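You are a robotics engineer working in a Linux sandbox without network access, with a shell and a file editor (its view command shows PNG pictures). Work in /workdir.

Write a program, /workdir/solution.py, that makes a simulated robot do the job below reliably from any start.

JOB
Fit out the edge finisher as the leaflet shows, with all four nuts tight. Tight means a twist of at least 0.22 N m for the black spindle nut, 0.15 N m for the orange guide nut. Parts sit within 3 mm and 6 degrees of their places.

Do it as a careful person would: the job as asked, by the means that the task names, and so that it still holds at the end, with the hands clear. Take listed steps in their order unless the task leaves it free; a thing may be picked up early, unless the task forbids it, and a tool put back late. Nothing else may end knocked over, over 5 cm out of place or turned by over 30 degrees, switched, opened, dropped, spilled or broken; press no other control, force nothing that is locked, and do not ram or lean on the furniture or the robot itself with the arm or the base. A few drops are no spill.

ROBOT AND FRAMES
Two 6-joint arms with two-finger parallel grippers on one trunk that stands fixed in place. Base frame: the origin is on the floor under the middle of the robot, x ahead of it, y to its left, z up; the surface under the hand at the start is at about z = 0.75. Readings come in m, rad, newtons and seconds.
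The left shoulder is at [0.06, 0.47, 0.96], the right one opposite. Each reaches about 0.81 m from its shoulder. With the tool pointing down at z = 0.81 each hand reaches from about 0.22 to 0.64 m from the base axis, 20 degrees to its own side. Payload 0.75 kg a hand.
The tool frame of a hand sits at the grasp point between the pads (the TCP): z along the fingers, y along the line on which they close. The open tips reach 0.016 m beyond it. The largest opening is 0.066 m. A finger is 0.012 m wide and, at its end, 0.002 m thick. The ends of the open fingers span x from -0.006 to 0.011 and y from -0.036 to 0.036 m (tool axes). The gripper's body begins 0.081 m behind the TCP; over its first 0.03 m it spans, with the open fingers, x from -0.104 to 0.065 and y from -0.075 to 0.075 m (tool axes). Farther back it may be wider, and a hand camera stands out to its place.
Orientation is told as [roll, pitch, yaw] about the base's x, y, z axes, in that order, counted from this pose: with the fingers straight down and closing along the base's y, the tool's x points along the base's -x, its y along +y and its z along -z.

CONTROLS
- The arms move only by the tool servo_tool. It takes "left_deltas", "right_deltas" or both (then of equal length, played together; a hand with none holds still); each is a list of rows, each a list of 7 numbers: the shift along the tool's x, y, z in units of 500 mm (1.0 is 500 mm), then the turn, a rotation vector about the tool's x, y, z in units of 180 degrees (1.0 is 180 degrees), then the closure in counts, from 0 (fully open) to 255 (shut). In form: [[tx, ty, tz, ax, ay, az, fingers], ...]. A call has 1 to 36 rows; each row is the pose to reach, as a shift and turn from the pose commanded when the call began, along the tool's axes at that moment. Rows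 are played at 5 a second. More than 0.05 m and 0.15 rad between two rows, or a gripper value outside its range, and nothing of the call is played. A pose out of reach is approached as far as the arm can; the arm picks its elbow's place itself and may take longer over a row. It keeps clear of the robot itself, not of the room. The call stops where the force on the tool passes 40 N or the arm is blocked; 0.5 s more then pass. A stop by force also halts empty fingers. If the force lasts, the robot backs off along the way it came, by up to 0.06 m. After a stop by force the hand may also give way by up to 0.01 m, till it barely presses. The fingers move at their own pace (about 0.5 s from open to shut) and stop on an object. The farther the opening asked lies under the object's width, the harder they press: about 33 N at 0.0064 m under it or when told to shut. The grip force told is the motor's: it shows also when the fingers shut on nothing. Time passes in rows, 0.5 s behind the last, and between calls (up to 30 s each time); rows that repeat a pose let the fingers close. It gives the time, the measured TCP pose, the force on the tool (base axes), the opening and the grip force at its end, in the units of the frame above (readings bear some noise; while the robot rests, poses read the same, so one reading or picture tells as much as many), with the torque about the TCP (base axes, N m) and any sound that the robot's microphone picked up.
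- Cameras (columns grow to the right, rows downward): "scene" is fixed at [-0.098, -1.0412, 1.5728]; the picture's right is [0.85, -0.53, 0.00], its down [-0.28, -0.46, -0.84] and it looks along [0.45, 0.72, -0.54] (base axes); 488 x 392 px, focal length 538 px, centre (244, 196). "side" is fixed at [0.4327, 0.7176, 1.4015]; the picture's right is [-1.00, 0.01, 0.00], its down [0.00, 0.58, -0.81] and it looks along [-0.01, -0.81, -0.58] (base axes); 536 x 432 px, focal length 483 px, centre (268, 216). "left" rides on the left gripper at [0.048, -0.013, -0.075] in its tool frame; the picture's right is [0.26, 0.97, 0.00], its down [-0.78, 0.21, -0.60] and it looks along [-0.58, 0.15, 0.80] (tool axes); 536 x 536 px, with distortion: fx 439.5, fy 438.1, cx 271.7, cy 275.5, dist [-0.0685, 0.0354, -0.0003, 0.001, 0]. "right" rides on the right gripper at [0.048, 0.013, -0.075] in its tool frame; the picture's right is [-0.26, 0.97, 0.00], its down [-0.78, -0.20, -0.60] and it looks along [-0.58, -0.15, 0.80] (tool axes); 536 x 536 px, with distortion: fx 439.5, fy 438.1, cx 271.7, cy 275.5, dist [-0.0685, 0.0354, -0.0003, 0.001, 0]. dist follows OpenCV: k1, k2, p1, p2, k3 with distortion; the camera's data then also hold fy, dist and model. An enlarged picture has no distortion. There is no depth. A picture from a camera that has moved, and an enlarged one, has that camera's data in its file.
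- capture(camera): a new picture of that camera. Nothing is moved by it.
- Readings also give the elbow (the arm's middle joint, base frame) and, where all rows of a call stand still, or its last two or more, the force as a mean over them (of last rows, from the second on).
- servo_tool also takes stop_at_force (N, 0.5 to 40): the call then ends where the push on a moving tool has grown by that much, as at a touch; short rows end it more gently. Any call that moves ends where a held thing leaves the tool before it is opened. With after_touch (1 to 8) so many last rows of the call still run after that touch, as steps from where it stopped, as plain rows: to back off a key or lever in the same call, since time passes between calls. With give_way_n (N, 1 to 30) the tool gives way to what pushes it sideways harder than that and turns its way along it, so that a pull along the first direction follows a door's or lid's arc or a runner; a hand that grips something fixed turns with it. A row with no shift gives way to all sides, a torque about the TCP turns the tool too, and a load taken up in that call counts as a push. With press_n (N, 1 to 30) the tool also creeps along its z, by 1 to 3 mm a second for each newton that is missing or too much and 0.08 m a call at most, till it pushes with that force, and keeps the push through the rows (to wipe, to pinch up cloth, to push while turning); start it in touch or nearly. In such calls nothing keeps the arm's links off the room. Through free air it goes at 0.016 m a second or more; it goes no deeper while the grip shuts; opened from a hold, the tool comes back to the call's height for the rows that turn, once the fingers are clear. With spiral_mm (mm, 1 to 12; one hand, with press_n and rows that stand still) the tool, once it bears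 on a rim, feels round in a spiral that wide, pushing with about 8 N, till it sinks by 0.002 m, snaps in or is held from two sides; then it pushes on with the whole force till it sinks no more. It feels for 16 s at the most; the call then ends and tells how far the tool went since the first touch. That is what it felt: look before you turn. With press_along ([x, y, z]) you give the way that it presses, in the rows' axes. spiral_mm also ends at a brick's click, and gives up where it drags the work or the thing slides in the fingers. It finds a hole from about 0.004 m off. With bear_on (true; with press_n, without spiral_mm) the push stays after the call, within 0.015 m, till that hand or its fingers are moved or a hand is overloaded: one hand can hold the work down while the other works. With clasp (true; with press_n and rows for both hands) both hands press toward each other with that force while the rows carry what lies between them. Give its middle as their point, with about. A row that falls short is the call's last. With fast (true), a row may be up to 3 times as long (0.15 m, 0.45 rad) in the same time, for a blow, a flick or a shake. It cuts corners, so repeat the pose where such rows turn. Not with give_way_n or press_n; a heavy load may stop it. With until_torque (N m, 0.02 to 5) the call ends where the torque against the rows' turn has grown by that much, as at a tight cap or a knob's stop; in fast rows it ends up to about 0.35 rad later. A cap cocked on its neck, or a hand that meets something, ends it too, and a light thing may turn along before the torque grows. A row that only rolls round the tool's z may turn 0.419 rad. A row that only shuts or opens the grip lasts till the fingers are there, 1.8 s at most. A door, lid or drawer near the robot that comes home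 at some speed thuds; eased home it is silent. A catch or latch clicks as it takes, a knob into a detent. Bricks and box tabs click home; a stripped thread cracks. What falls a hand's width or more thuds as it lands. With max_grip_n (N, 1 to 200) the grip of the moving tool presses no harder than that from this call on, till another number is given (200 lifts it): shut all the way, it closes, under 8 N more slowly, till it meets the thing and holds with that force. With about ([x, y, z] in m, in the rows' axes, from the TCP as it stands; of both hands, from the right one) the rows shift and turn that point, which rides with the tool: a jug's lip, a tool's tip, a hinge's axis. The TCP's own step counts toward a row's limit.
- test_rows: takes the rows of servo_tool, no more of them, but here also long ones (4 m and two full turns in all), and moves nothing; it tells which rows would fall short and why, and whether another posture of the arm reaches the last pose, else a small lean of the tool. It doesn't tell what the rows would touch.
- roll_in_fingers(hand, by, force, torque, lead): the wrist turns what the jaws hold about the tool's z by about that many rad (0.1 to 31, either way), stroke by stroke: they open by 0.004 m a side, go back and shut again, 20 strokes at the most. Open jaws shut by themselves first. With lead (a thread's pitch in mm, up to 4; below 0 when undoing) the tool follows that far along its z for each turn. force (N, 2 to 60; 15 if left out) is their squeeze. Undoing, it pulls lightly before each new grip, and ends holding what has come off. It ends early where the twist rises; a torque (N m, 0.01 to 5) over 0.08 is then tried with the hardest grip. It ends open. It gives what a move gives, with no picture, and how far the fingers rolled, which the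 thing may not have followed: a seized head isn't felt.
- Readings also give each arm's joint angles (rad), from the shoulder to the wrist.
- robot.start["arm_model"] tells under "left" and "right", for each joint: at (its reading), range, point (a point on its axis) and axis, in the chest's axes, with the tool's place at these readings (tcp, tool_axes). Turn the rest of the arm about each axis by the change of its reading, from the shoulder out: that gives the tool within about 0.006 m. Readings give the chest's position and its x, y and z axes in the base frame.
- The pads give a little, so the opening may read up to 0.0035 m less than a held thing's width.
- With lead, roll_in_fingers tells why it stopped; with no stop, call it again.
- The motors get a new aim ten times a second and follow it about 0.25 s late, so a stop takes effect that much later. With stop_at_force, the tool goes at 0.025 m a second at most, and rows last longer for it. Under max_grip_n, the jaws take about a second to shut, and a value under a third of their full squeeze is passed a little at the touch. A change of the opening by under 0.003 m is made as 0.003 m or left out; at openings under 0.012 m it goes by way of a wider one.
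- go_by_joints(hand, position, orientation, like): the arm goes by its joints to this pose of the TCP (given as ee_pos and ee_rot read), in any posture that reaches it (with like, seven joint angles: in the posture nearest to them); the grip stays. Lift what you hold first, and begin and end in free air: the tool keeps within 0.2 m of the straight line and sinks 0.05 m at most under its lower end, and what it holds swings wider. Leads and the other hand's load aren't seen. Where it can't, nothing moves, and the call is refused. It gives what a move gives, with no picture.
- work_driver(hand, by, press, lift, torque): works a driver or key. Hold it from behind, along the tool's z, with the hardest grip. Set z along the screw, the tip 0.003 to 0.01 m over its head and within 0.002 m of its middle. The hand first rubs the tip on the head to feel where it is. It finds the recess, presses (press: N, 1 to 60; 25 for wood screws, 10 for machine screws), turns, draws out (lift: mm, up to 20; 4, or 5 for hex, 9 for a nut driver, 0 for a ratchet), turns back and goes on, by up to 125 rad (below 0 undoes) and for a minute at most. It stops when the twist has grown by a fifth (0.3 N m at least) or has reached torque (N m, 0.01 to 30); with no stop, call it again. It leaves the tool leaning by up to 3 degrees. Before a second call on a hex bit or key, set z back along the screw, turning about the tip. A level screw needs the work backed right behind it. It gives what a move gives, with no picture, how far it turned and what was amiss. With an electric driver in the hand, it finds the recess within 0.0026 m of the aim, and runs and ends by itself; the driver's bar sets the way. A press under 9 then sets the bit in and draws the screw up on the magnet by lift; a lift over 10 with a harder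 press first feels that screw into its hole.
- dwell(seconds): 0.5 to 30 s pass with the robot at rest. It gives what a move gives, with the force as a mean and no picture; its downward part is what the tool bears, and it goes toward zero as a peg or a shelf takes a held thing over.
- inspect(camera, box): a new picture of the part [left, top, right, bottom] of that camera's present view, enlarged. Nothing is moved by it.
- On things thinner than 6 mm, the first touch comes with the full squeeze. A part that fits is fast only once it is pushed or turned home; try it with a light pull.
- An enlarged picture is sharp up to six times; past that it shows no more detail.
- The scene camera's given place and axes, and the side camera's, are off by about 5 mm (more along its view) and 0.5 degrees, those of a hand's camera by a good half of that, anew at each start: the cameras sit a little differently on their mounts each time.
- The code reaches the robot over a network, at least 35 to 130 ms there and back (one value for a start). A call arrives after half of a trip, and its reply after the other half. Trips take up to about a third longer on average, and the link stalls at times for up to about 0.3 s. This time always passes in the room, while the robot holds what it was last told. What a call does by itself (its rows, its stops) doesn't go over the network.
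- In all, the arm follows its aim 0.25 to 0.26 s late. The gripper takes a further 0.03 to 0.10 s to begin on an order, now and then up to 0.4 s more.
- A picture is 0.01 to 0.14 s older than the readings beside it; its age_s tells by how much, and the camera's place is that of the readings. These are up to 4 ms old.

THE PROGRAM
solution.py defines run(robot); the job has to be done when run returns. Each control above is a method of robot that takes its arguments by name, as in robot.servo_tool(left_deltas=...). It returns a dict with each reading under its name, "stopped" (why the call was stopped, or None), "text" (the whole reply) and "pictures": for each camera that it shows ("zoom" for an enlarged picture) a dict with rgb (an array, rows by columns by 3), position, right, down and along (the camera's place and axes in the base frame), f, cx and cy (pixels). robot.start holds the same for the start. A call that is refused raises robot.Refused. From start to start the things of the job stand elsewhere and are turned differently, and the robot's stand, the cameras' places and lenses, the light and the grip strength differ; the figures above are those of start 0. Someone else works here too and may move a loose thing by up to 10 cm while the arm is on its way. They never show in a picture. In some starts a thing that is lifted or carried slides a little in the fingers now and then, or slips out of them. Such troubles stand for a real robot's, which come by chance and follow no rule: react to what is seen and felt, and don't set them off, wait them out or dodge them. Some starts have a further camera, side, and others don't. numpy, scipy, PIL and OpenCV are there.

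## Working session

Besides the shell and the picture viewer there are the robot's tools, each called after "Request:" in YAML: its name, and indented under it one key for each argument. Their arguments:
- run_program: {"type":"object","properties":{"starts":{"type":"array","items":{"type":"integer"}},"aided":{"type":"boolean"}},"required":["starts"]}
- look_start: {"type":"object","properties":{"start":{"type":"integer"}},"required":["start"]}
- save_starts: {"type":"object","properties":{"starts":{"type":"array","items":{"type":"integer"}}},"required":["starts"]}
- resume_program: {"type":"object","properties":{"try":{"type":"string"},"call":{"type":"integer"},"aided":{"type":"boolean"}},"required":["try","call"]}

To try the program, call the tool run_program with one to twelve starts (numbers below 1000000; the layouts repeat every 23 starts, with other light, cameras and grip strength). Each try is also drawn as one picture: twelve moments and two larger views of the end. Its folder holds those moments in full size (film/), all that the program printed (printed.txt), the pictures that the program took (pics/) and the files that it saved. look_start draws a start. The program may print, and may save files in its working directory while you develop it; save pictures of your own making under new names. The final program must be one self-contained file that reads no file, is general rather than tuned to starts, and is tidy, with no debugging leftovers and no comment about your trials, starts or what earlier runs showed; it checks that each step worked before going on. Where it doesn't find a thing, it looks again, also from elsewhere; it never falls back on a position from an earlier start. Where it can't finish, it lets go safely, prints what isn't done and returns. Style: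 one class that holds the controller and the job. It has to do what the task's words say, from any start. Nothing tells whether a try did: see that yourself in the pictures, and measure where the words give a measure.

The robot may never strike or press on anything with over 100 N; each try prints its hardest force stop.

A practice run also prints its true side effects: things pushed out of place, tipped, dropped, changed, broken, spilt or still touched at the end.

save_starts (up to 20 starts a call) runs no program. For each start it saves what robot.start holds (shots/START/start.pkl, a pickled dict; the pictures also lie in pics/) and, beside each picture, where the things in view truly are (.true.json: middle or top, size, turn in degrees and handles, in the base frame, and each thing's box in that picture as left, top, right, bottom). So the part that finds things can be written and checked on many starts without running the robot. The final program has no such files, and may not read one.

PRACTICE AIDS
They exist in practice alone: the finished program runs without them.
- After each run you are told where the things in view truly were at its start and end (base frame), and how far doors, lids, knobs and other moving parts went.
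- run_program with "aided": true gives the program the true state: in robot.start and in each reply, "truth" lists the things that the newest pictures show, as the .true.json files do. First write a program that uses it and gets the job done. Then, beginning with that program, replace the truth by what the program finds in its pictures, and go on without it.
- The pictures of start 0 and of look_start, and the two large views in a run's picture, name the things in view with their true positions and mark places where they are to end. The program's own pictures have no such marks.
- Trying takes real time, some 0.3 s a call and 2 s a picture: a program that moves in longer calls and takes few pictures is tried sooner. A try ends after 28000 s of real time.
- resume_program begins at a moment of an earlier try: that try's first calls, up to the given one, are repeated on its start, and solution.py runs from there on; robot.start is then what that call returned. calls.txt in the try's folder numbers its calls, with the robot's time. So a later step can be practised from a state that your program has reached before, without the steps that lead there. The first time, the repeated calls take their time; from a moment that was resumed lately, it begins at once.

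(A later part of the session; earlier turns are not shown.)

```bash
cd /workdir && cat src/20_fit.py src/30_parts.py
```

```text
    # -------------------------------------------------------------------------------------- pictures

    @staticmethod
    def given_pose(picture):
        axes = np.array([picture["right"], picture["down"], picture["along"]], float).T
        return pose(Rotation.from_matrix(axes).as_matrix(), 1000 * np.array(picture["position"]))

    def look(self, hand):
        """Take a picture with a hand's camera and prepare it for finding edges."""
        return self.make_view(hand, self.call("capture", camera=hand)["pictures"][hand])

    def look_closely(self, hand, point, radius):
        """An enlarged picture of what lies round a point, given in the camera's frame."""
        plain = SimpleNamespace(picture=self.robot.start["pictures"][hand])
        size = plain.picture["rgb"].shape[0]
        half = int(np.clip(plain.picture["f"] * radius / point[2], size / 10, size / 2))
        left, top = np.clip(self.pixels(plain, point) - half, 0, size - 2 * half).astype(int).tolist()
        reply = self.call("inspect", camera=hand, box=[left, top, left + 2 * half, top + 2 * half])
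        return self.make_view(hand, reply["pictures"]["zoom"])

    def make_view(self, hand, picture):
        rgb = picture["rgb"].astype("f4")
        red, green, blue = cv2.split(rgb)
        pale = 0.7 * blue + 0.3 * green - 0.6 * np.maximum(red - blue, 0)
        lifted = 16 * np.sqrt(rgb + 6)
        grey = lifted.mean(2, keepdims=True)
        channels = cv2.GaussianBlur(np.dstack([pale, 0.58 * grey + 1.2 * (lifted - grey)]), (0, 0), 0.7)
        arm = self.arm[hand]
        view = SimpleNamespace(picture=picture, rgb=rgb, channels=channels, hand=hand, angles=self.read_angles(hand),
                               tool=self.given_pose(picture) @ inverse(arm.mount))
        view.camera = self.camera_pose(arm, view.tool, view.angles)
        view.blocked = self.finger_mask(view, self.opening(hand))
        return view

    @staticmethod
    def pixels(view, points):
        """Where points, given in the camera's frame, lie in the picture."""
        picture = view.picture
        flat = points[..., :2] / np.maximum(points[..., 2:], 1.0)
        if "dist" in picture:
            k1, k2, p1, p2, k3 = picture["dist"]
            x, y = flat[..., 0], flat[..., 1]
            r2 = np.minimum(x * x + y * y, 1.5)
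            gain = 1 + r2 * (k1 + r2 * (k2 + r2 * k3))
            flat = np.stack([x * gain + 2 * p1 * x * y + p2 * (r2 + 2 * x * x),
                             y * gain + 2 * p2 * x * y + p1 * (r2 + 2 * y * y)], -1)
        return flat * (picture["f"], picture.get("fy", picture["f"])) + (picture["cx"] - 0.5, picture["cy"] - 0.5)

    @staticmethod
    def in_sight(view, points, pixels):
        height, width = view.blocked.shape
        inside = (points[..., 2] > 15) & (pixels.min(-1) > 3) & (pixels[..., 0] < width - 4) & (pixels[..., 1] < height - 4)
        at = np.where(inside[..., None], pixels, 0).astype(int)
        return inside & ~view.blocked[at[..., 1], at[..., 0]]

    def project_edges(self, view, relative, points, tangents):
        """Edge points in the camera's frame, their pixels and their outward normals in the picture."""
        seen = apply(relative, points)
        pixels = self.pixels(view, seen)
        step = self.pixels(view, apply(relative, points + 0.1 * tangents)) - pixels
        step /= np.linalg.norm(step, axis=1)[:, None] + 1e-12
        return seen, pixels, np.stack([-step[:, 1], step[:, 0]], 1)

    @staticmethod
    def scan(view, pixels, normals, polarity, span):
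        """Offsets and strengths of the edges that cross each normal."""
        offsets = np.arange(-span - 1, span + 1.1, 0.5)
        line = pixels[:, None] + offsets[None, :, None] * normals[:, None]
        across = normals[:, None, ::-1] * (1, -1)
        profile = sum(sample(view.channels, line + k * across) for k in (-1, 0, 1)) / 3
        drop = profile[:, :-2] - profile[:, 2:]
        slope = np.where(polarity[:, None] == 0, np.linalg.norm(drop[..., 1:], axis=2), drop[..., 0] * polarity[:, None])
        before, here, after = slope[:, :-2], slope[:, 1:-1], slope[:, 2:]
        peak = (here > before) & (here >= after) & (here > 2.5)
        fine = 0.25 * (before - after) / np.minimum(before - 2 * here + after, -1e-6)
        return offsets[2:-2] + np.where(peak, fine, 0), np.where(peak, here / (np.abs(here) + 10), 0)

    def seek(self, view, edges, guess, shifts, grain):
        """Score shifts of a thing, given in its own axes, by the contrast across its edges."""
        smooth = cv2.GaussianBlur(view.channels[..., 1:], (0, 0), grain)
        across, down = (cv2.Sobel(smooth, cv2.CV_32F, *order) * (grain / 4) for order in ((1, 0), (0, 1)))
        tensor = np.dstack([(across * across).sum(2), 2 * (across * down).sum(2), (down * down).sum(2)])
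        points, tangents, _ = edges(inverse(guess)[:3, 3])
        seen, _, normals = self.project_edges(view, guess, points, tangents)
        seen = seen + (shifts @ guess[:3, :3].T)[:, None]
        pixels = self.pixels(view, seen)
        squares = np.stack([normals[:, 0] ** 2, normals[:, 0] * normals[:, 1], normals[:, 1] ** 2], 1)
        contrast = np.sqrt(np.maximum((sample(tensor, pixels) * squares).sum(2), 0))
        return np.where(self.in_sight(view, seen, pixels), contrast / (contrast + 12), 0.15).mean(1)

    def fit_edges(self, view, edges, guess, spread, span, start=None):
        """Fit a thing's pose in the camera's frame to the picture.

        edges(eye) gives its edge points as seen from a place in its own frame; spread is the doubt in
        the guess, as six deviations or as a covariance, in its own axes.
        """
        prior = np.diag(1 / np.square(spread)) if np.ndim(spread) == 1 else np.linalg.inv(spread)
        fit = SimpleNamespace(pose=guess if start is None else start, support=0.0, share=0.0, information=0 * prior)
        for limit in [s for s in (30, 16, 9, 5) if s <= span] + [3, 2.5]:
            blur = 0.42 * limit if limit > 5 else 0.27 * limit
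            points, tangents, polarity = edges(inverse(fit.pose)[:3, 3])
            seen, pixels, normals = self.project_edges(view, fit.pose, points, tangents)
            use = self.in_sight(view, seen, pixels)
            if use.sum() < 8:
                fit.support = fit.share = 0.0
                break
            points, pixels, normals = points[use], pixels[use], normals[use]
            offsets, strengths = self.scan(view, pixels, normals, polarity[use], limit)
            for _ in range(4):
                seen = apply(fit.pose, points)
                now = self.pixels(view, seen)
                gaps = offsets - ((now - pixels) * normals).sum(1)[:, None]
                votes = strengths * np.exp(-0.5 * (gaps / blur) ** 2)
                total = votes.sum(1)
                weights, residuals = total / (total + 0.08), (votes * gaps).sum(1) / (total + 1e-9)
                rate = np.stack([((self.pixels(view, seen + 0.01 * axis) - now) * normals).sum(1) / 0.01
                                 for axis in fit.pose[:3, :3].T], 1)
                rate = np.hstack([rate, np.cross(points, rate)])
                fit.information = rate.T @ (rate * weights[:, None]) / blur ** 2
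                pull = rate.T @ (weights * residuals) / blur ** 2 - prior @ difference(guess, fit.pose)
                fit.pose = fit.pose @ nudge(np.linalg.solve(fit.information + prior, pull))
            fit.support, fit.share = weights.sum(), weights.mean()
        return fit

    # --------------------------------------------------------------------------------------- fingers

    @staticmethod
    def finger_corners(width, side, rise):
        """The inner and outer corners of a finger's cross-section, this far above its end."""
        inner, outer = side * (width / 2 + 0.098 * rise), side * (width / 2 + 2.2 + 0.426 * rise)
        return np.array([[4.9 + 0.357 * rise, inner, -rise], [-4.9 - 0.357 * rise, inner, -rise],
                         [-4.9 - 0.205 * rise, outer, -rise], [4.9 + 0.205 * rise, outer, -rise]])

    def finger_mask(self, view, width):
        mask = np.zeros(view.rgb.shape[:2], "u1")
        for side in (1, -1):
            corners = np.vstack([self.finger_corners(width, side, rise) for rise in range(0, 61, 10)])
            pixels = self.pixels(view, apply(self.arm[view.hand].tip, corners))
            cv2.fillConvexPoly(mask, cv2.convexHull(pixels.astype("i4")), 1)
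        return cv2.dilate(mask, np.ones((9, 9), "u1")) > 0

    def finger_edges(self, width):
        edges = []
        for side in (1, -1):
            end, low, high = (self.finger_corners(width, side, rise) for rise in (0, 30, 45))
            for a, b, count in ((end[0], end[1], 6), (end[1], high[1], 24), (low[3], end[3], 24)):
                edges.append((segment(*(a, b)[::side], count), 0))
        return gather(edges)

    def find_fingers(self, hand):
        """Learn from their outlines where the fingers are in front of the camera."""
        arm = self.arm[hand]
        view = self.look(hand)
        arm.mount = inverse(self.read_tool(hand)) @ self.given_pose(view.picture)
        view.blocked[:] = False
        edges = self.finger_edges(self.opening(hand))
        guess = inverse(arm.mount) @ pose(None, TIP)
        dark = cv2.GaussianBlur(np.log(view.rgb.max(2) + 10), (0, 0), 1.5)
        shifts = np.stack(np.meshgrid(*[np.arange(-8, 8.1, 1.0)] * 3), -1).reshape(-1, 3)
        seen, _, normals = self.project_edges(view, guess, *edges[:2])
        pixels = self.pixels(view, seen + shifts[:, None])
        contrast = np.clip(sample(dark, pixels + 5 * normals) - sample(dark, pixels - 5 * normals), -0.5, 0.8).mean(1)
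        fit = self.fit_edges(view, lambda eye: edges, guess, [4, 4, 4, 0.005, 0.005, 0.005], 9,
                             shifted(guess, shifts[contrast.argmax()]))
        if fit.share > 0.6:
            arm.tip = fit.pose
        return fit.share > 0.6

    # --------------------------------------------------------------------------------------- machine

    def machine_edges(self, eye):
        """The edges of the machine that show from this place in its frame."""
        x, y = PLATE
        corners = [(x, -y, 0), (x, y, 0), (-x, y, 0), (-x, -y, 0)]
        groups = [[(segment(corners[i], corners[(i + 1) % 4], 40 if i % 2 else 60), 1) for i in range(4)]]
        solids = [None]
        for px, py, radius, height in POSTS.values():
            foot, first, _, second = cylinder_outline(eye, (px, py), radius - 0.1, 0, height - 1, 4)
            groups.append([(foot, -1), (first, 0), (second, 0)])
            solids.append(((px, py), radius + 2, 0, height + 1))
        *centre, radius, height = ROUND_SOCKET
        groups.append([(edge, -1) for edge in cylinder_outline(eye, centre, radius, 0, height, 18)])
        solids.append((centre, radius + 2, 0, height + 1))
        *centre, half, height = SQUARE_SOCKET
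        groups.append([(edge, -1) for edge in box_outline(eye, centre, half, 0, height, 4)[0]])
        solids.append((centre, 1.3 * half + 2, 0, height + 1))
        points, tangents, polarity = gather(sum(groups, []))
        owner = np.concatenate([np.full(sum(len(e[0]) for e, _ in group), i) for i, group in enumerate(groups)])
        shows = np.ones(len(points), bool)
        for i, solid in enumerate(solids):
            if solid:
                shows &= (owner == i) | ~hidden(points, eye, *solid)
        shows &= ~self.behind_parts(points, eye, self.fitted + self.parts_in_hand())
        return points[shows], tangents[shows], polarity[shows]

    def behind_parts(self, points, eye, parts):
        covered = np.zeros(len(points), bool)
        for part in parts:
            for centre, radius, low, high in self.cylinders(part.kind, part.place):
                covered |= hidden(points, eye, centre, radius + 2, low - 1, high + 1)
        return covered

    def parts_in_hand(self):
        return [SimpleNamespace(kind=arm.held.kind, place=inverse(self.machine) @ self.tip_pose(hand) @ arm.held.pose)
                for hand, arm in self.arm.items() if arm.held]

    @staticmethod
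    def cylinders(kind, place):
        """Upright cylinders that together cover a part."""
        radius, height = PARTS[kind][:2]
        spots = np.linspace(-1, 1, 15) * (GUIDE_HALF_LENGTH - 6) if kind == "guide" else [0]
        radius *= {"guide": 1.15, "wax": 1.35}.get(kind, 1)
        return [(apply(place, (x, 0, 0))[:2], radius, place[2, 3], place[2, 3] + height) for x in spots]

    def spot_machine(self, view):
        """Places where the picture shows a plain pale plate of the machine's size, the likeliest first."""
        cell = 4.0
        xs, ys = np.arange(150, 800, cell), np.arange(-450, 450, cell)
        grid = np.stack([*np.meshgrid(xs, ys, indexing="ij"), np.full((len(xs), len(ys)), TABLE + PLATE_HEIGHT)], -1)
        seen = apply(inverse(view.camera), grid)
        pixels = self.pixels(view, seen)
        red, green, blue = cv2.split(sample(view.rgb, pixels) + 1)
        lit = self.in_sight(view, seen, pixels) & (green > 60)
        if lit.sum() < 2000:
            return
        wood = np.percentile((blue / red)[lit], 15)
        pale = lit * ((blue / red > 1.38 * wood) & (red / green > 0.85)) - 0.7 * (lit & (blue / red < 1.2 * wood))
        a, b = np.meshgrid(*[np.arange(-45, 46) * cell] * 2, indexing="ij")
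        yaws, scores = np.radians(np.arange(-30, 31, 3)), []
        for yaw in yaws:
            margin = np.maximum(np.abs(a * np.cos(yaw) + b * np.sin(yaw)) - PLATE[0],
                                np.abs(b * np.cos(yaw) - a * np.sin(yaw)) - PLATE[1])
            inside, band = margin < 0, (margin >= 0) & (margin < 24)
            kernel = inside / inside.sum() - band / band.sum()
            scores.append(cv2.filter2D(pale, -1, kernel, borderType=cv2.BORDER_CONSTANT))
        scores = np.where(grid[..., 0] < REACH + 30, scores, -np.inf)
        for _ in range(3):
            k, i, j = np.unravel_index(scores.argmax(), scores.shape)
            scores[:, np.linalg.norm(grid - grid[i, j], axis=2) < 60] = -np.inf
            yield pose(turn(UP * yaws[k]), grid[i, j])

    def find_machine(self):
        """Look down from one place after another until the machine's edges fit a picture."""
        for x, y, yaw in ((360, 130, -0.2), (340, 20, 0.0), (430, 250, -0.9), (430, 60, -1.2)):
            for hand, arm in self.arm.items():
                self.follow(hand, [pose(attitude(arm.side * yaw, -0.3), (x, arm.side * y, LOOKOUT_HEIGHT))])
                self.find_fingers(hand)
                view = self.look(hand)
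                self.park(hand)
                for guess in self.spot_machine(view):
                    fit = self.search_machine(view, guess)
                    if fit.share > 0.7 and fit.support > 130:
                        found = view.camera @ fit.pose
                        self.machine = pose(turn(UP * heading(found[:, 0])), [*found[:2, 3], TABLE + PLATE_HEIGHT])
                        return
        raise Setback("the machine is not to be seen")

    def search_machine(self, view, machine):
        """Fit the machine in a picture whose camera pose is still some degrees in doubt."""
        guess = inverse(view.camera) @ machine
        smooth = cv2.GaussianBlur(view.channels[..., 0], (0, 0), 3)
        slopes = np.dstack([cv2.Sobel(smooth, cv2.CV_32F, *order) / 8 for order in ((1, 0), (0, 1))])
        points, tangents, polarity = self.machine_edges(inverse(guess)[:3, 3])
        tilts = np.stack(np.meshgrid(*[np.arange(-0.2, 0.201, 0.01)] * 2, [0]), -1).reshape(-1, 3)
        tilts = Rotation.from_rotvec(tilts).as_matrix()
        starts = []
        for roll in np.arange(-0.15, 0.151, 0.03):
            rolled = pose(turn(UP * roll)) @ guess
            seen, _, normals = self.project_edges(view, rolled, points, tangents)
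            seen = seen @ tilts.transpose(0, 2, 1)
            pixels = self.pixels(view, seen)
            drop = -(sample(slopes, pixels) * normals).sum(2) * polarity
            score = (np.tanh(drop / 4) * self.in_sight(view, seen, pixels)).sum(1)
            starts.append((score.max(), pose(tilts[score.argmax()]) @ rolled))
        starts.sort(key=lambda start: -start[0])
        fits = [self.fit_edges(view, self.machine_edges, guess, [50, 50, 50, 0.1, 0.1, 0.1], 16, start)
                for _, start in starts[:5]]
        return max(fits, key=lambda fit: fit.support)

    def calibrate(self):
        """Fit the arms' errors and the machine's place to all pictures of the machine so far."""
        arm_spread = np.r_[[2.0] * 3, [0.012] * 2, 0.02, 0.02, 0.02, 0.04, 0.04, 0.05, [3.0] * 3, [0.007] * 3]
        prior = 1 / np.r_[arm_spread, arm_spread, 50, 50, 0.5, 0.2] ** 2
        floor = np.diag(np.r_[[0.3] * 3, [0.001] * 3] ** 2)
        for _ in range(3):
            values = np.r_[self.arm["left"].errors, self.arm["right"].errors,
                           0, 0, self.machine[2, 3] - TABLE - PLATE_HEIGHT, 0]
            normal, pull = np.diag(prior), -prior * values
            for sighting in self.sightings:
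                arm = self.arm[sighting.hand]
                camera = self.camera_pose(arm, sighting.tool, sighting.angles)
                _, axes, points = self.forward(arm, sighting.angles)
                centre, rotation = self.machine[:3, 3], self.machine[:3, :3]
                turns = [(axis, points[0]) for axis in np.eye(3)[:2]] + list(zip(axes, points))
                rates = [np.r_[axis, 0, 0, 0] for axis in np.eye(3)]
                rates += [np.r_[np.cross(axis, centre - point), axis] for axis, point in turns]
                rates += [np.r_[axis, 0, 0, 0] for axis in camera[:3, :3].T]
                rates += [np.r_[np.cross(axis, centre - camera[:3, 3]), axis] for axis in camera[:3, :3].T]
                rate = np.zeros((len(prior), 6))
                first = 17 * HANDS.index(sighting.hand)
                rate[first:first + 17], rate[34:] = rates, -np.eye(6)[[0, 1, 2, 5]]
                rate = np.hstack([rate[:, :3] @ rotation, rate[:, 3:] @ rotation]).T
                error = -difference(self.machine, camera @ sighting.fit.pose)
                weight = np.linalg.inv(np.linalg.inv(sighting.fit.information + 1e-6 * np.eye(6)) + floor)
                sighting.misfit = error @ weight @ error
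                weight /= 1 + sighting.misfit / 40 if sighting.weighed else 1
                normal += rate.T @ weight @ rate
                pull += rate.T @ weight @ error
            step = np.linalg.solve(normal, pull)
            self.arm["left"].errors += step[:17]
            self.arm["right"].errors += step[17:34]
            self.machine = pose(turn(UP * step[37]) @ self.machine[:3, :3], self.machine[:3, 3] + step[34:37])
        for sighting in self.sightings:
            sighting.weighed = True

    def note_sighting(self, view, fit):
        self.sightings.append(SimpleNamespace(hand=view.hand, tool=view.tool, angles=view.angles, fit=fit, weighed=False))
        self.calibrate()
        view.camera = self.camera_pose(self.arm[view.hand], view.tool, view.angles)

    def viewpoint(self, hand, target, yaw, lean, height):
        """The fingers' pose at this height from which the camera has the target ahead of their ends."""
        camera = pose(attitude(yaw, lean)) @ inverse(self.arm[hand].tip)
        ray = camera[:3, :3] @ (0, -0.2, 1)
        position = np.asarray(target) + ray * (height + camera[2, 3] - target[2]) / ray[2] - camera[:3, 3]
        return pose(attitude(yaw, lean), position)

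    def learn_arm(self, hand):
        """Look at the machine from several postures to learn where the hand truly is."""
        arm = self.arm[hand]
        fingers_found, good = False, 0
        for yaw, lean, height in ((0.5, 0.0, 1010), (0.0, 0.0, 1000), (1.1, 0.1, 1000), (1.65, 0.15, 980), (0.8, -0.2, 975),
                                  (0.4, 0.35, 945), (-0.45, 0.15, 980), (0.75, 0.15, 950), (1.2, 0.35, 960)):
            self.follow(hand, [self.viewpoint(hand, self.machine[:3, 3], -arm.side * yaw, lean, height)])
            self.call("dwell", seconds=0.5)
            fingers_found = fingers_found or self.find_fingers(hand)
            view = self.look(hand)
            if good < 2:
                fit = self.search_machine(view, self.machine)
            else:
                fit = self.fit_edges(view, self.machine_edges, inverse(view.camera) @ self.machine, [8, 8, 8, 0.03, 0.03, 0.03], 16)
            if fit.share > 0.6 and fit.support > 70:
                self.note_sighting(view, fit)
                good += 1
        self.park(hand)
        if good < 4 or not fingers_found:
            raise Setback(f"the {hand} hand's camera does not make out the machine and the fingers")

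    # ----------------------------------------------------------------------------------------- parts

    @staticmethod
    def part_edges(kind, eye):
        """The edges of a part that show from this place in its frame."""
        shape, middle = PARTS[kind], np.zeros(2)
        if kind in ("wax", "guide"):
            half = (shape.face + (GUIDE_HALF_LENGTH - shape.radius) * (kind == "guide"), shape.face)
            edges = sum(box_outline(eye, middle, half, 0.3, shape.height - shape.drop, 3 if kind == "guide" else 1.5), [])
            edges += [arc((side * GUIDE_HOLE, 0), shape.mouth, shape.height, 0, 2 * np.pi, 24)
                      for side in (1, -1) if kind == "guide"]
            return gather([(edge, 0) for edge in edges])
        edges = [arc(middle, shape.face, shape.height, 0, 2 * np.pi, 60)]
        bevels = [(shape.rim, shape.drop, 1, 60)] if shape.rim else []
        if shape.mouth:
            edges.append(arc(middle, shape.mouth, shape.height, 0, 2 * np.pi, 30))
            bevels.append((shape.mouth - 0.7, 0.7, -1, 30))
        for radius, drop, sense, count in bevels:
            points, tangents = arc(middle, radius, shape.height - drop, 0, 2 * np.pi, count)
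            shows = ((sense * np.cross(tangents, UP) + UP) * (eye - points)).sum(1) > 0
            edges.append((points[shows], tangents[shows]))
        if shape.height > 17:
            foot, first, _, second = cylinder_outline(eye, middle, shape.radius, shape.drop, shape.height - 3, 12)
            edges += [foot, first, second]
        return gather([(edge, 0) for edge in edges])

    def fit_part(self, view, kind, guess, spread, reach=0.0, depth=0.0):
        """Fit a part to a picture, after a search this far to its sides and along the line of sight."""
        def edges(eye):
            points, tangents, polarity = self.part_edges(kind, eye)
            shows = ~behind_machine(apply(place, points) + 2 * UP, apply(place, eye))
            return points[shows], tangents[shows], polarity[shows]

        place, starts = inverse(self.machine) @ view.camera @ guess, [guess]
        if len(edges(inverse(guess)[:3, 3])[0]) < 20:
            return SimpleNamespace(pose=guess, support=0.0, share=0.0)
        if reach:
            scale = view.picture["f"] / guess[2, 3]
            step = max(1.5 / scale, reach / 18)
            eye = inverse(guess)[:3, 3] - UP * PARTS[kind].height
            starts = []
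            for nearer in lattice([depth], 2.0):
                shifts = lattice((reach, reach, 0), step) + nearer * eye / np.linalg.norm(eye)
                starts.append(guess @ pose(None, shifts[self.seek(view, edges, guess, shifts, 0.7 * step * scale).argmax()]))
        return max((self.fit_edges(view, edges, guess, spread, 5, start) for start in starts), key=lambda fit: fit.support)
```

```bash
cd /workdir && cat src/35_survey.py src/40_room.py
```

```text
    # ---------------------------------------------------------------------------------------- survey

    def survey(self):
        """Look over the table, from more and more places, until every part that is still needed is found. Tells what is not."""
        views = []
        for swing, lean, drop in ((0.0, -0.3, 0), (0.3, -0.1, 30), (-0.3, 0.1, 50)):
            for hand, arm in self.arm.items():
                self.ask_opening(hand, OPEN)
                for x, y, yaw, more in ((-90, 270, 0.4, 0), (-90, 270, 0, 0), (-90, 150, 0, 0), (0, 270, -1, 0),
                                        (-170, 270, -1.5, 0), (-170, 70, -1.5, 0), (170, 270, -1.5, 0.3)):
                    target = apply(self.machine, (x, arm.side * y, -PLATE_HEIGHT))
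                    self.travel(hand, self.viewpoint(hand, target, arm.side * (yaw + swing), lean + more, LOOKOUT_HEIGHT - drop),
                                exactly=False)
                    views.append(self.look(hand))
            missing = self.take_stock(views)
            if not missing:
                break
        return missing

    def overhead(self, view, images, height):
        """Maps, with cells of 2 mm, of what these images hold at a height of the machine's frame; where it shows well."""
        size = (MAP[1] + 1, MAP[0] + 1)
        points = np.dstack([*np.meshgrid(*[np.linspace(-half, half, half // 4 + 1) for half in MAP], indexing="ij"),
                            np.full(np.array(MAP) // 4 + 1, height)])
        relative = inverse(view.camera) @ self.machine
        seen, eye = apply(relative, points), inverse(relative)[:3, 3]
        steep = eye[2] - height > 0.6 * np.linalg.norm(seen, axis=2)
        coarse = np.dstack([self.pixels(view, seen), steep & ~behind_machine(points, eye)]).astype("f4")
        fine = cv2.warpAffine(coarse, np.float32([[4, 0, 0], [0, 4, 0]]), size)
        clear = cv2.remap((~view.blocked).astype("f4"), fine[..., 0], fine[..., 1], cv2.INTER_LINEAR)
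        return [sample(image, fine) for image in images], (clear > 0.99) & (fine[..., 2] > 0.7)

    def tints(self, view):
        """The picture's colours counted from that of the table's wood, or None if too little of it shows."""
        logs = np.log(cv2.GaussianBlur(view.rgb, (0, 0), 0.8) + 8)
        tints = np.dstack([logs.mean(2), logs[..., 0] - logs[..., 1], logs[..., 1] - logs[..., 2]])
        (colours,), shows = self.overhead(view, [tints], -PLATE_HEIGHT)
        near = np.s_[MAP[0] // 2 - 120:MAP[0] // 2 + 75:3, MAP[1] // 2 - 170:MAP[1] // 2 + 170:3]
        colours = colours[near][shows[near]]
        if len(colours) < 200:
            return None
        warmth = colours[:, 1:].sum(1)
        return tints - np.median(colours[np.abs(warmth - np.percentile(warmth, 75)) < 0.15], 0)

    def paint(self, pictures, tint, height):
        """Maps of how many pictures show this colour at a height, and of how many show the place at all."""
        layers = [self.overhead(view, [agreement(tints, tint)], height) for view, tints in pictures]
        return sum(agrees * shows for (agrees,), shows in layers), sum(shows.astype("f4") for _, shows in layers)

    @staticmethod
    def stencil(kind, yaw):
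        """Masks of a part's top and of a band round it."""
        shape = PARTS[kind]
        half = (shape.face + (GUIDE_HALF_LENGTH - shape.radius) * (kind == "guide"), shape.face)
        count = round(half[0] / 2 + 7)
        points = np.abs(lattice((2 * count, 2 * count, 0), 2) @ turn(UP * yaw))[:, :2]
        spot = np.linalg.norm(points, axis=1)
        margin = (points - half).max(1) if kind in ("wax", "guide") else spot - shape.face
        top = (margin < -0.5) & ((spot > shape.mouth + 0.5) | (not shape.mouth) | (kind == "guide"))
        return [mask.reshape(2 * count + 1, -1).astype("f4") for mask in (top, (margin > 3) & (margin < 8))]

    def candidates(self, pictures, kind, ground, count):
        """The places on the table or on the plate where the colours look most like this part's top."""
        agreed, seen = self.paint(pictures, TINTS[kind], ground + PARTS[kind].height)
        agreed, seen = agreed / np.maximum(seen, 1), np.minimum(seen, 1)
        yaws = np.radians({"guide": np.arange(0, 180, 4), "wax": np.arange(0, 90, 15)}.get(kind, [0]))
        scores = []
        for yaw in yaws:
            inside, around = (cv2.filter2D(agreed, -1, mask) / np.maximum(cv2.filter2D(seen, -1, mask), 0.6 * mask.sum())
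                              for mask in self.stencil(kind, yaw))
            scores.append(inside - around)
        cells = lattice(MAP, 2.0).reshape(*seen.shape, 2)
        allowed = (np.abs(cells) < BODY).all(2) == (ground == 0)
        for x, y, radius, _ in SITES.values():
            allowed &= np.linalg.norm(cells - (x, y), axis=2) > radius + 5
        which, scores = np.argmax(scores, 0), np.max(scores, 0) * allowed
        for _ in range(count):
            at = np.unravel_index(scores.argmax(), scores.shape)
            if scores[at] > 0.2:
                yield scores[at], pose(turn(UP * yaws[which[at]]), (*cells[at], ground))
            scores[np.linalg.norm(cells - cells[at], axis=2) < 1.5 * PARTS[kind].radius] = 0

    def showing(self, view, part, camera=None):
        """The share of a part's top that shows to the camera of this view, or would from another place."""
        shape = PARTS[part.kind]
        spots = [centre for centre, *_ in self.cylinders(part.kind, part.place)]
        rim = np.vstack([arc(spot, 0.9 * shape.face, part.place[2, 3] + shape.height + 1.1, 0, 2 * np.pi, 12)[0] for spot in spots])
        relative = inverse(view.camera if camera is None else camera) @ self.machine
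        seen, eye = apply(relative, rim), inverse(relative)[:3, 3]
        others = [other for other in self.fitted + self.loose if other is not part]
        return (self.in_sight(view, seen, self.pixels(view, seen)) & ~behind_machine(rim, eye)
                & ~self.behind_parts(rim, eye, others)).mean()

    def confirm(self, part, views):
        """Fit a part's edges in the pictures that show it best. Corrects its place and tells how well they fit."""
        guesses = [(self.showing(view, part), inverse(view.camera) @ self.machine @ part.place, view) for view in views]
        guesses.sort(key=lambda guess: np.linalg.norm(guess[1][:3, 3]) / 500 - guess[0])
        fits = [(self.fit_part(view, part.kind, guess, self.doubt(part.kind, 4), 5), view)
                for shows, guess, view in guesses[:4] if shows > 0.5]
        fits = sorted(fits, key=lambda pair: -pair[0].share)[:2]
        if not fits:
            return 0.0
        places = [inverse(self.machine) @ view.camera @ fit.pose for fit, view in fits]
        part.place = pose(turn(UP * heading(places[0][:, 0])), [*np.mean(places, 0)[:2, 3], part.place[2, 3]])
        return np.mean([fit.share for fit, _ in fits])

    @staticmethod
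    def doubt(kind, sideways):
        """The spread for fitting a part that stands on level ground."""
        return [sideways, sideways, 0.05, 0.001, 0.001, {"wax": 0.05, "guide": 0.015}.get(kind, 0.0002) * sideways]

    def take_stock(self, views):
        """Find the parts that are not yet fitted and map all else that stands about. Tells what is missing."""
        pictures = [(view, tints) for view in views if (tints := self.tints(view)) is not None]
        missing = [step.kind for step in STEPS[len(self.fitted):]]
        self.loose = []
        for ground in (-PLATE_HEIGHT, 0.0):
            found = []
            for kind in sorted(set(missing)):
                for likeness, place in self.candidates(pictures, kind, ground, missing.count(kind) + 3):
                    part = SimpleNamespace(kind=kind, place=place)
                    share = self.confirm(part, views)
                    part.score = likeness + 2 * share if share > 0.4 else 0
                    found.append(part)
            for part in sorted(found, key=lambda part: -part.score):
                if part.kind in missing and part.score > 1.45 and all(self.apart(part, other) for other in self.loose):
                    self.loose.append(part)
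                    missing.remove(part.kind)
        self.map_clutter(pictures)
        return missing

    def apart(self, part, other):
        return all(np.linalg.norm(a[0] - b[0]) > 0.7 * (a[1] + b[1])
                   for a in self.cylinders(part.kind, part.place) for b in self.cylinders(other.kind, other.place))

    def map_clutter(self, pictures):
        """Whatever is not bare table is taken for a low thing or, at the back, for a sheet that leans backward."""
        wood, _ = self.paint(pictures, WOOD, -PLATE_HEIGHT)
        bench, seen = self.paint(pictures, BENCH, -PLATE_HEIGHT)
        bare = cv2.warpAffine(((wood > 0.7) | (bench > 0.8 * seen)).astype("u1"), np.float32([[2, 0, 0], [0, 2, 0]]),
                              self.clutter.shape[::-1], flags=cv2.INTER_NEAREST)
        bare[self.footprint(pose(), np.add(BODY, 4))] = 1
        for part in self.loose:
            for centre, radius, *_ in self.cylinders(part.kind, part.place):
                bare[self.footprint(pose(None, (*centre, 0)), radius + 5)] = 1
        _, labels, sizes, _ = cv2.connectedComponentsWithStats(cv2.morphologyEx(bare, cv2.MORPH_CLOSE, disc(4)))
        covered = labels != 1 + sizes[1:, cv2.CC_STAT_AREA].argmax()
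        large = cv2.morphologyEx(covered.astype("u1"), cv2.MORPH_OPEN, np.ones((45, 45), "u1"))
        depth = np.zeros(large.shape, "f4")
        for row in range(MAP[0] + 100, len(depth)):
            depth[row] = (depth[row - 1] + 1) * large[row]
        heights = np.maximum(np.where(large, 35, 6 * covered), np.minimum(10 * np.ceil(0.21 * depth), 270))
        self.clutter = (heights - PLATE_HEIGHT).astype("f4")

    # ---------------------------------------------------------------------------- room for the hands

    def footprint(self, place, size):
        """The map's cells under a round thing of this radius, or under a box of these half sizes."""
        cells = lattice([np.linalg.norm(size) + 1] * 2, 1.0) + np.rint(place[:2, 3])
        offsets = (cells - place[:2, 3]) @ place[:2, :2]
        inside = (np.abs(offsets) <= size).all(1) if np.ndim(size) else np.linalg.norm(offsets, axis=1) <= size
        return self.cells(cells[inside])

    @staticmethod
    def cells(points):
        index = np.clip(np.rint(points[..., :2]) + MAP, 0, np.multiply(MAP, 2)).astype(int)
        return index[..., 0], index[..., 1]

    def relief(self, without=None):
        """A map, with cells of 1 mm, of how high things stand in the machine's frame."""
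        things = [(pose(), BODY, 0), (pose(None, (*SWITCH[:2], 0)), SWITCH[2:4], SWITCH[4])]
        things += [(pose(None, (x, y, 0)), (size, size) if site == "square socket" else size, top)
                   for site, (x, y, size, top) in SITES.items() if site != "studs"]
        for part in self.fitted + self.loose:
            if part is not without:
                radius, height = PARTS[part.kind][:2]
                size = {"wax": (radius, radius), "guide": (GUIDE_HALF_LENGTH, radius)}.get(part.kind, radius)
                things.append((part.place, size, part.place[2, 3] + height))
        heights = self.clutter.copy()
        for place, size, top in things:
            cells = self.footprint(place, size)
            heights[cells] = np.maximum(heights[cells], top)
        return heights

    def hand_points(self, hand, width):
        """Points on the fingers, the rail, the camera, the housing across from it and the wrist, in the tip frame."""
        points = []
        for side in (1, -1):
            for rise in (0, 3, 7, 12, 17, 22, 27, 32, 37, 42, 47, 52, 58, 64, 72, 80):
                corners = self.finger_corners(width, side, min(rise, 66)) - UP * max(rise - 66, 0)
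                points += [corners, (corners + np.roll(corners, 1, 0)) / 2]
        points += [lattice((26, 78, 0), 13) + (-2, 0, -89), lattice((39, 78, 0), 13) + (-6, 0, -125),
                   lattice((10, 10, 10), 10) + (46, -13 * self.arm[hand].side, -96),
                   lattice((26, 26, 0), 13) + (-88, 0, -110), lattice((0, 26, 13), 13) + (-120, 0, -140),
                   lattice((45, 45, 0), 15) + (-4, 0, -165), lattice((45, 45, 0), 15) + (-4, 0, -215)]
        return np.vstack(points)

    def clearance(self, relief, tips, points):
        """For each pose of the fingers, how far to the side these points stay from all that is as high as they."""
        relative = (inverse(self.machine) @ tips).astype("f4")
        spots = points.astype("f4") @ relative[:, :3, :3].transpose(0, 2, 1) + relative[:, None, :3, 3]
        caution = -0.04 * points[:, 2]
        rows, columns = self.cells(spots)
        top, left = max(rows.min() - 25, 0), max(columns.min() - 25, 0)
        patch = relief[top:rows.max() + 25, left:columns.max() + 25]
        levels = np.unique(patch)
        room = [cv2.distanceTransform((patch < level).astype("u1"), cv2.DIST_L2, 5) for level in [*levels, np.inf]]
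        above = np.searchsorted(levels, spots[..., 2] - caution)
        return np.minimum(np.array(room)[above, rows - top, columns - left] - caution, 20).min(1)

    def strain(self, hand, tips):
        """How awkward poses of the fingers are for the arm: infinite where it cannot take them."""
        arm = self.arm[hand]
        wrist = self.stretch(arm, tips)
        distance = np.linalg.norm(wrist, axis=-1)
        roll = np.abs(self.roll(hand, tips))
        possible = (distance < REACH - 2) & (distance > 200) & (roll < 2.5) & (self.room_to_trunk(tips) > 1)
        return np.where(possible, (np.maximum(distance - 570, 0) / 16) ** 2 + (roll / 1.7) ** 2, np.inf)

    def roll(self, hand, tips):
        """How far the hand is turned away from the way the arm points."""
        wrist = self.stretch(self.arm[hand], tips)
        return wrap(np.arctan2(-tips[..., 0, 1], tips[..., 1, 1]) - np.arctan2(wrist[..., 1], wrist[..., 0]))

    def travel(self, hand, goal, exactly=True):
        """Go up, across and down to a pose, as high as the things on the way ask for; unless exactly, stay that high."""
        arm = self.arm[hand]
        for other in HANDS:
            if other != hand and not self.arm[other].parked:
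                self.park(other)
        start = self.tip_pose(hand)
        if np.linalg.norm((goal - start)[:2, 3]) < 10 and np.linalg.norm(difference(start, goal)[3:]) < 0.08:
            return self.move(hand, [goal], 15)
        swing = (self.roll(hand, goal) + heading(self.stretch(arm, goal))
                 - self.roll(hand, start) - heading(self.stretch(arm, start)))
        unswung = pose(turn(-UP * swing) @ goal[:3, :3], goal[:3, 3])
        step = difference(start, unswung)
        count = int(max(np.linalg.norm((goal - start)[:2, 3]) / 30, (abs(swing) + np.linalg.norm(step[3:])) / 0.11)) + 2
        path = [between(start, unswung, share) for share in np.linspace(0, 1, count)]
        path = [pose(turn(UP * swing * k / (count - 1)) @ tip[:3, :3], tip[:3, 3]) for k, tip in enumerate(path)]

        points = self.hand_points(hand, OPEN)
        if arm.held:
            rims = [arc(centre, radius, 0, 0, 2 * np.pi, 8)[0] for centre, radius, *_ in self.cylinders(arm.held.kind, pose())]
            points = np.vstack([points, apply(arm.held.pose, np.vstack(rims))])
        floor = np.maximum(cv2.dilate(self.relief(), np.ones((37, 37), "u1")), 0) + 14
        heights = []
        for tip in path:
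            for _ in range(3):
                spots = apply(inverse(self.machine) @ self.within_reach(arm, tip), points)
                tip = shifted(tip, UP * max((floor[self.cells(spots)] - spots[:, 2]).max(), 0))
            heights.append(tip[2, 3])
        apart = np.abs(np.subtract.outer(*[np.arange(count)] * 2))
        heights = (np.array(heights) - 20 * np.maximum(apart - 1, 0)).max(1)
        path = [shifted(tip, UP * (height - tip[2, 3])) for tip, height in zip(path, heights)]

        legs = [(path[:1], 20)] if heights[0] > start[2, 3] + 5 else []
        legs += [(path[1:], 40)] + ([([goal], 15)] if exactly and heights[-1] > goal[2, 3] + 1 else [])
        for tips, pace in legs:
            self.move(hand, tips, pace)

    def move(self, hand, tips, pace):
        """A move through free air."""
        stopped = self.follow(hand, tips, pace)
        if stopped:
            raise Setback(f"the {hand} arm was stopped: {stopped}")

    def park(self, hand):
        arm = self.arm[hand]
        home = pose(attitude(0, 0), arm.shoulder + (220, 0, 60))
        if self.tip_pose(hand)[2, 3] > LOOKOUT_HEIGHT - 60 or self.machine is None:
            self.follow(hand, [home])
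        else:
            arm.parked = True
            self.travel(hand, home)
        arm.parked = True
```

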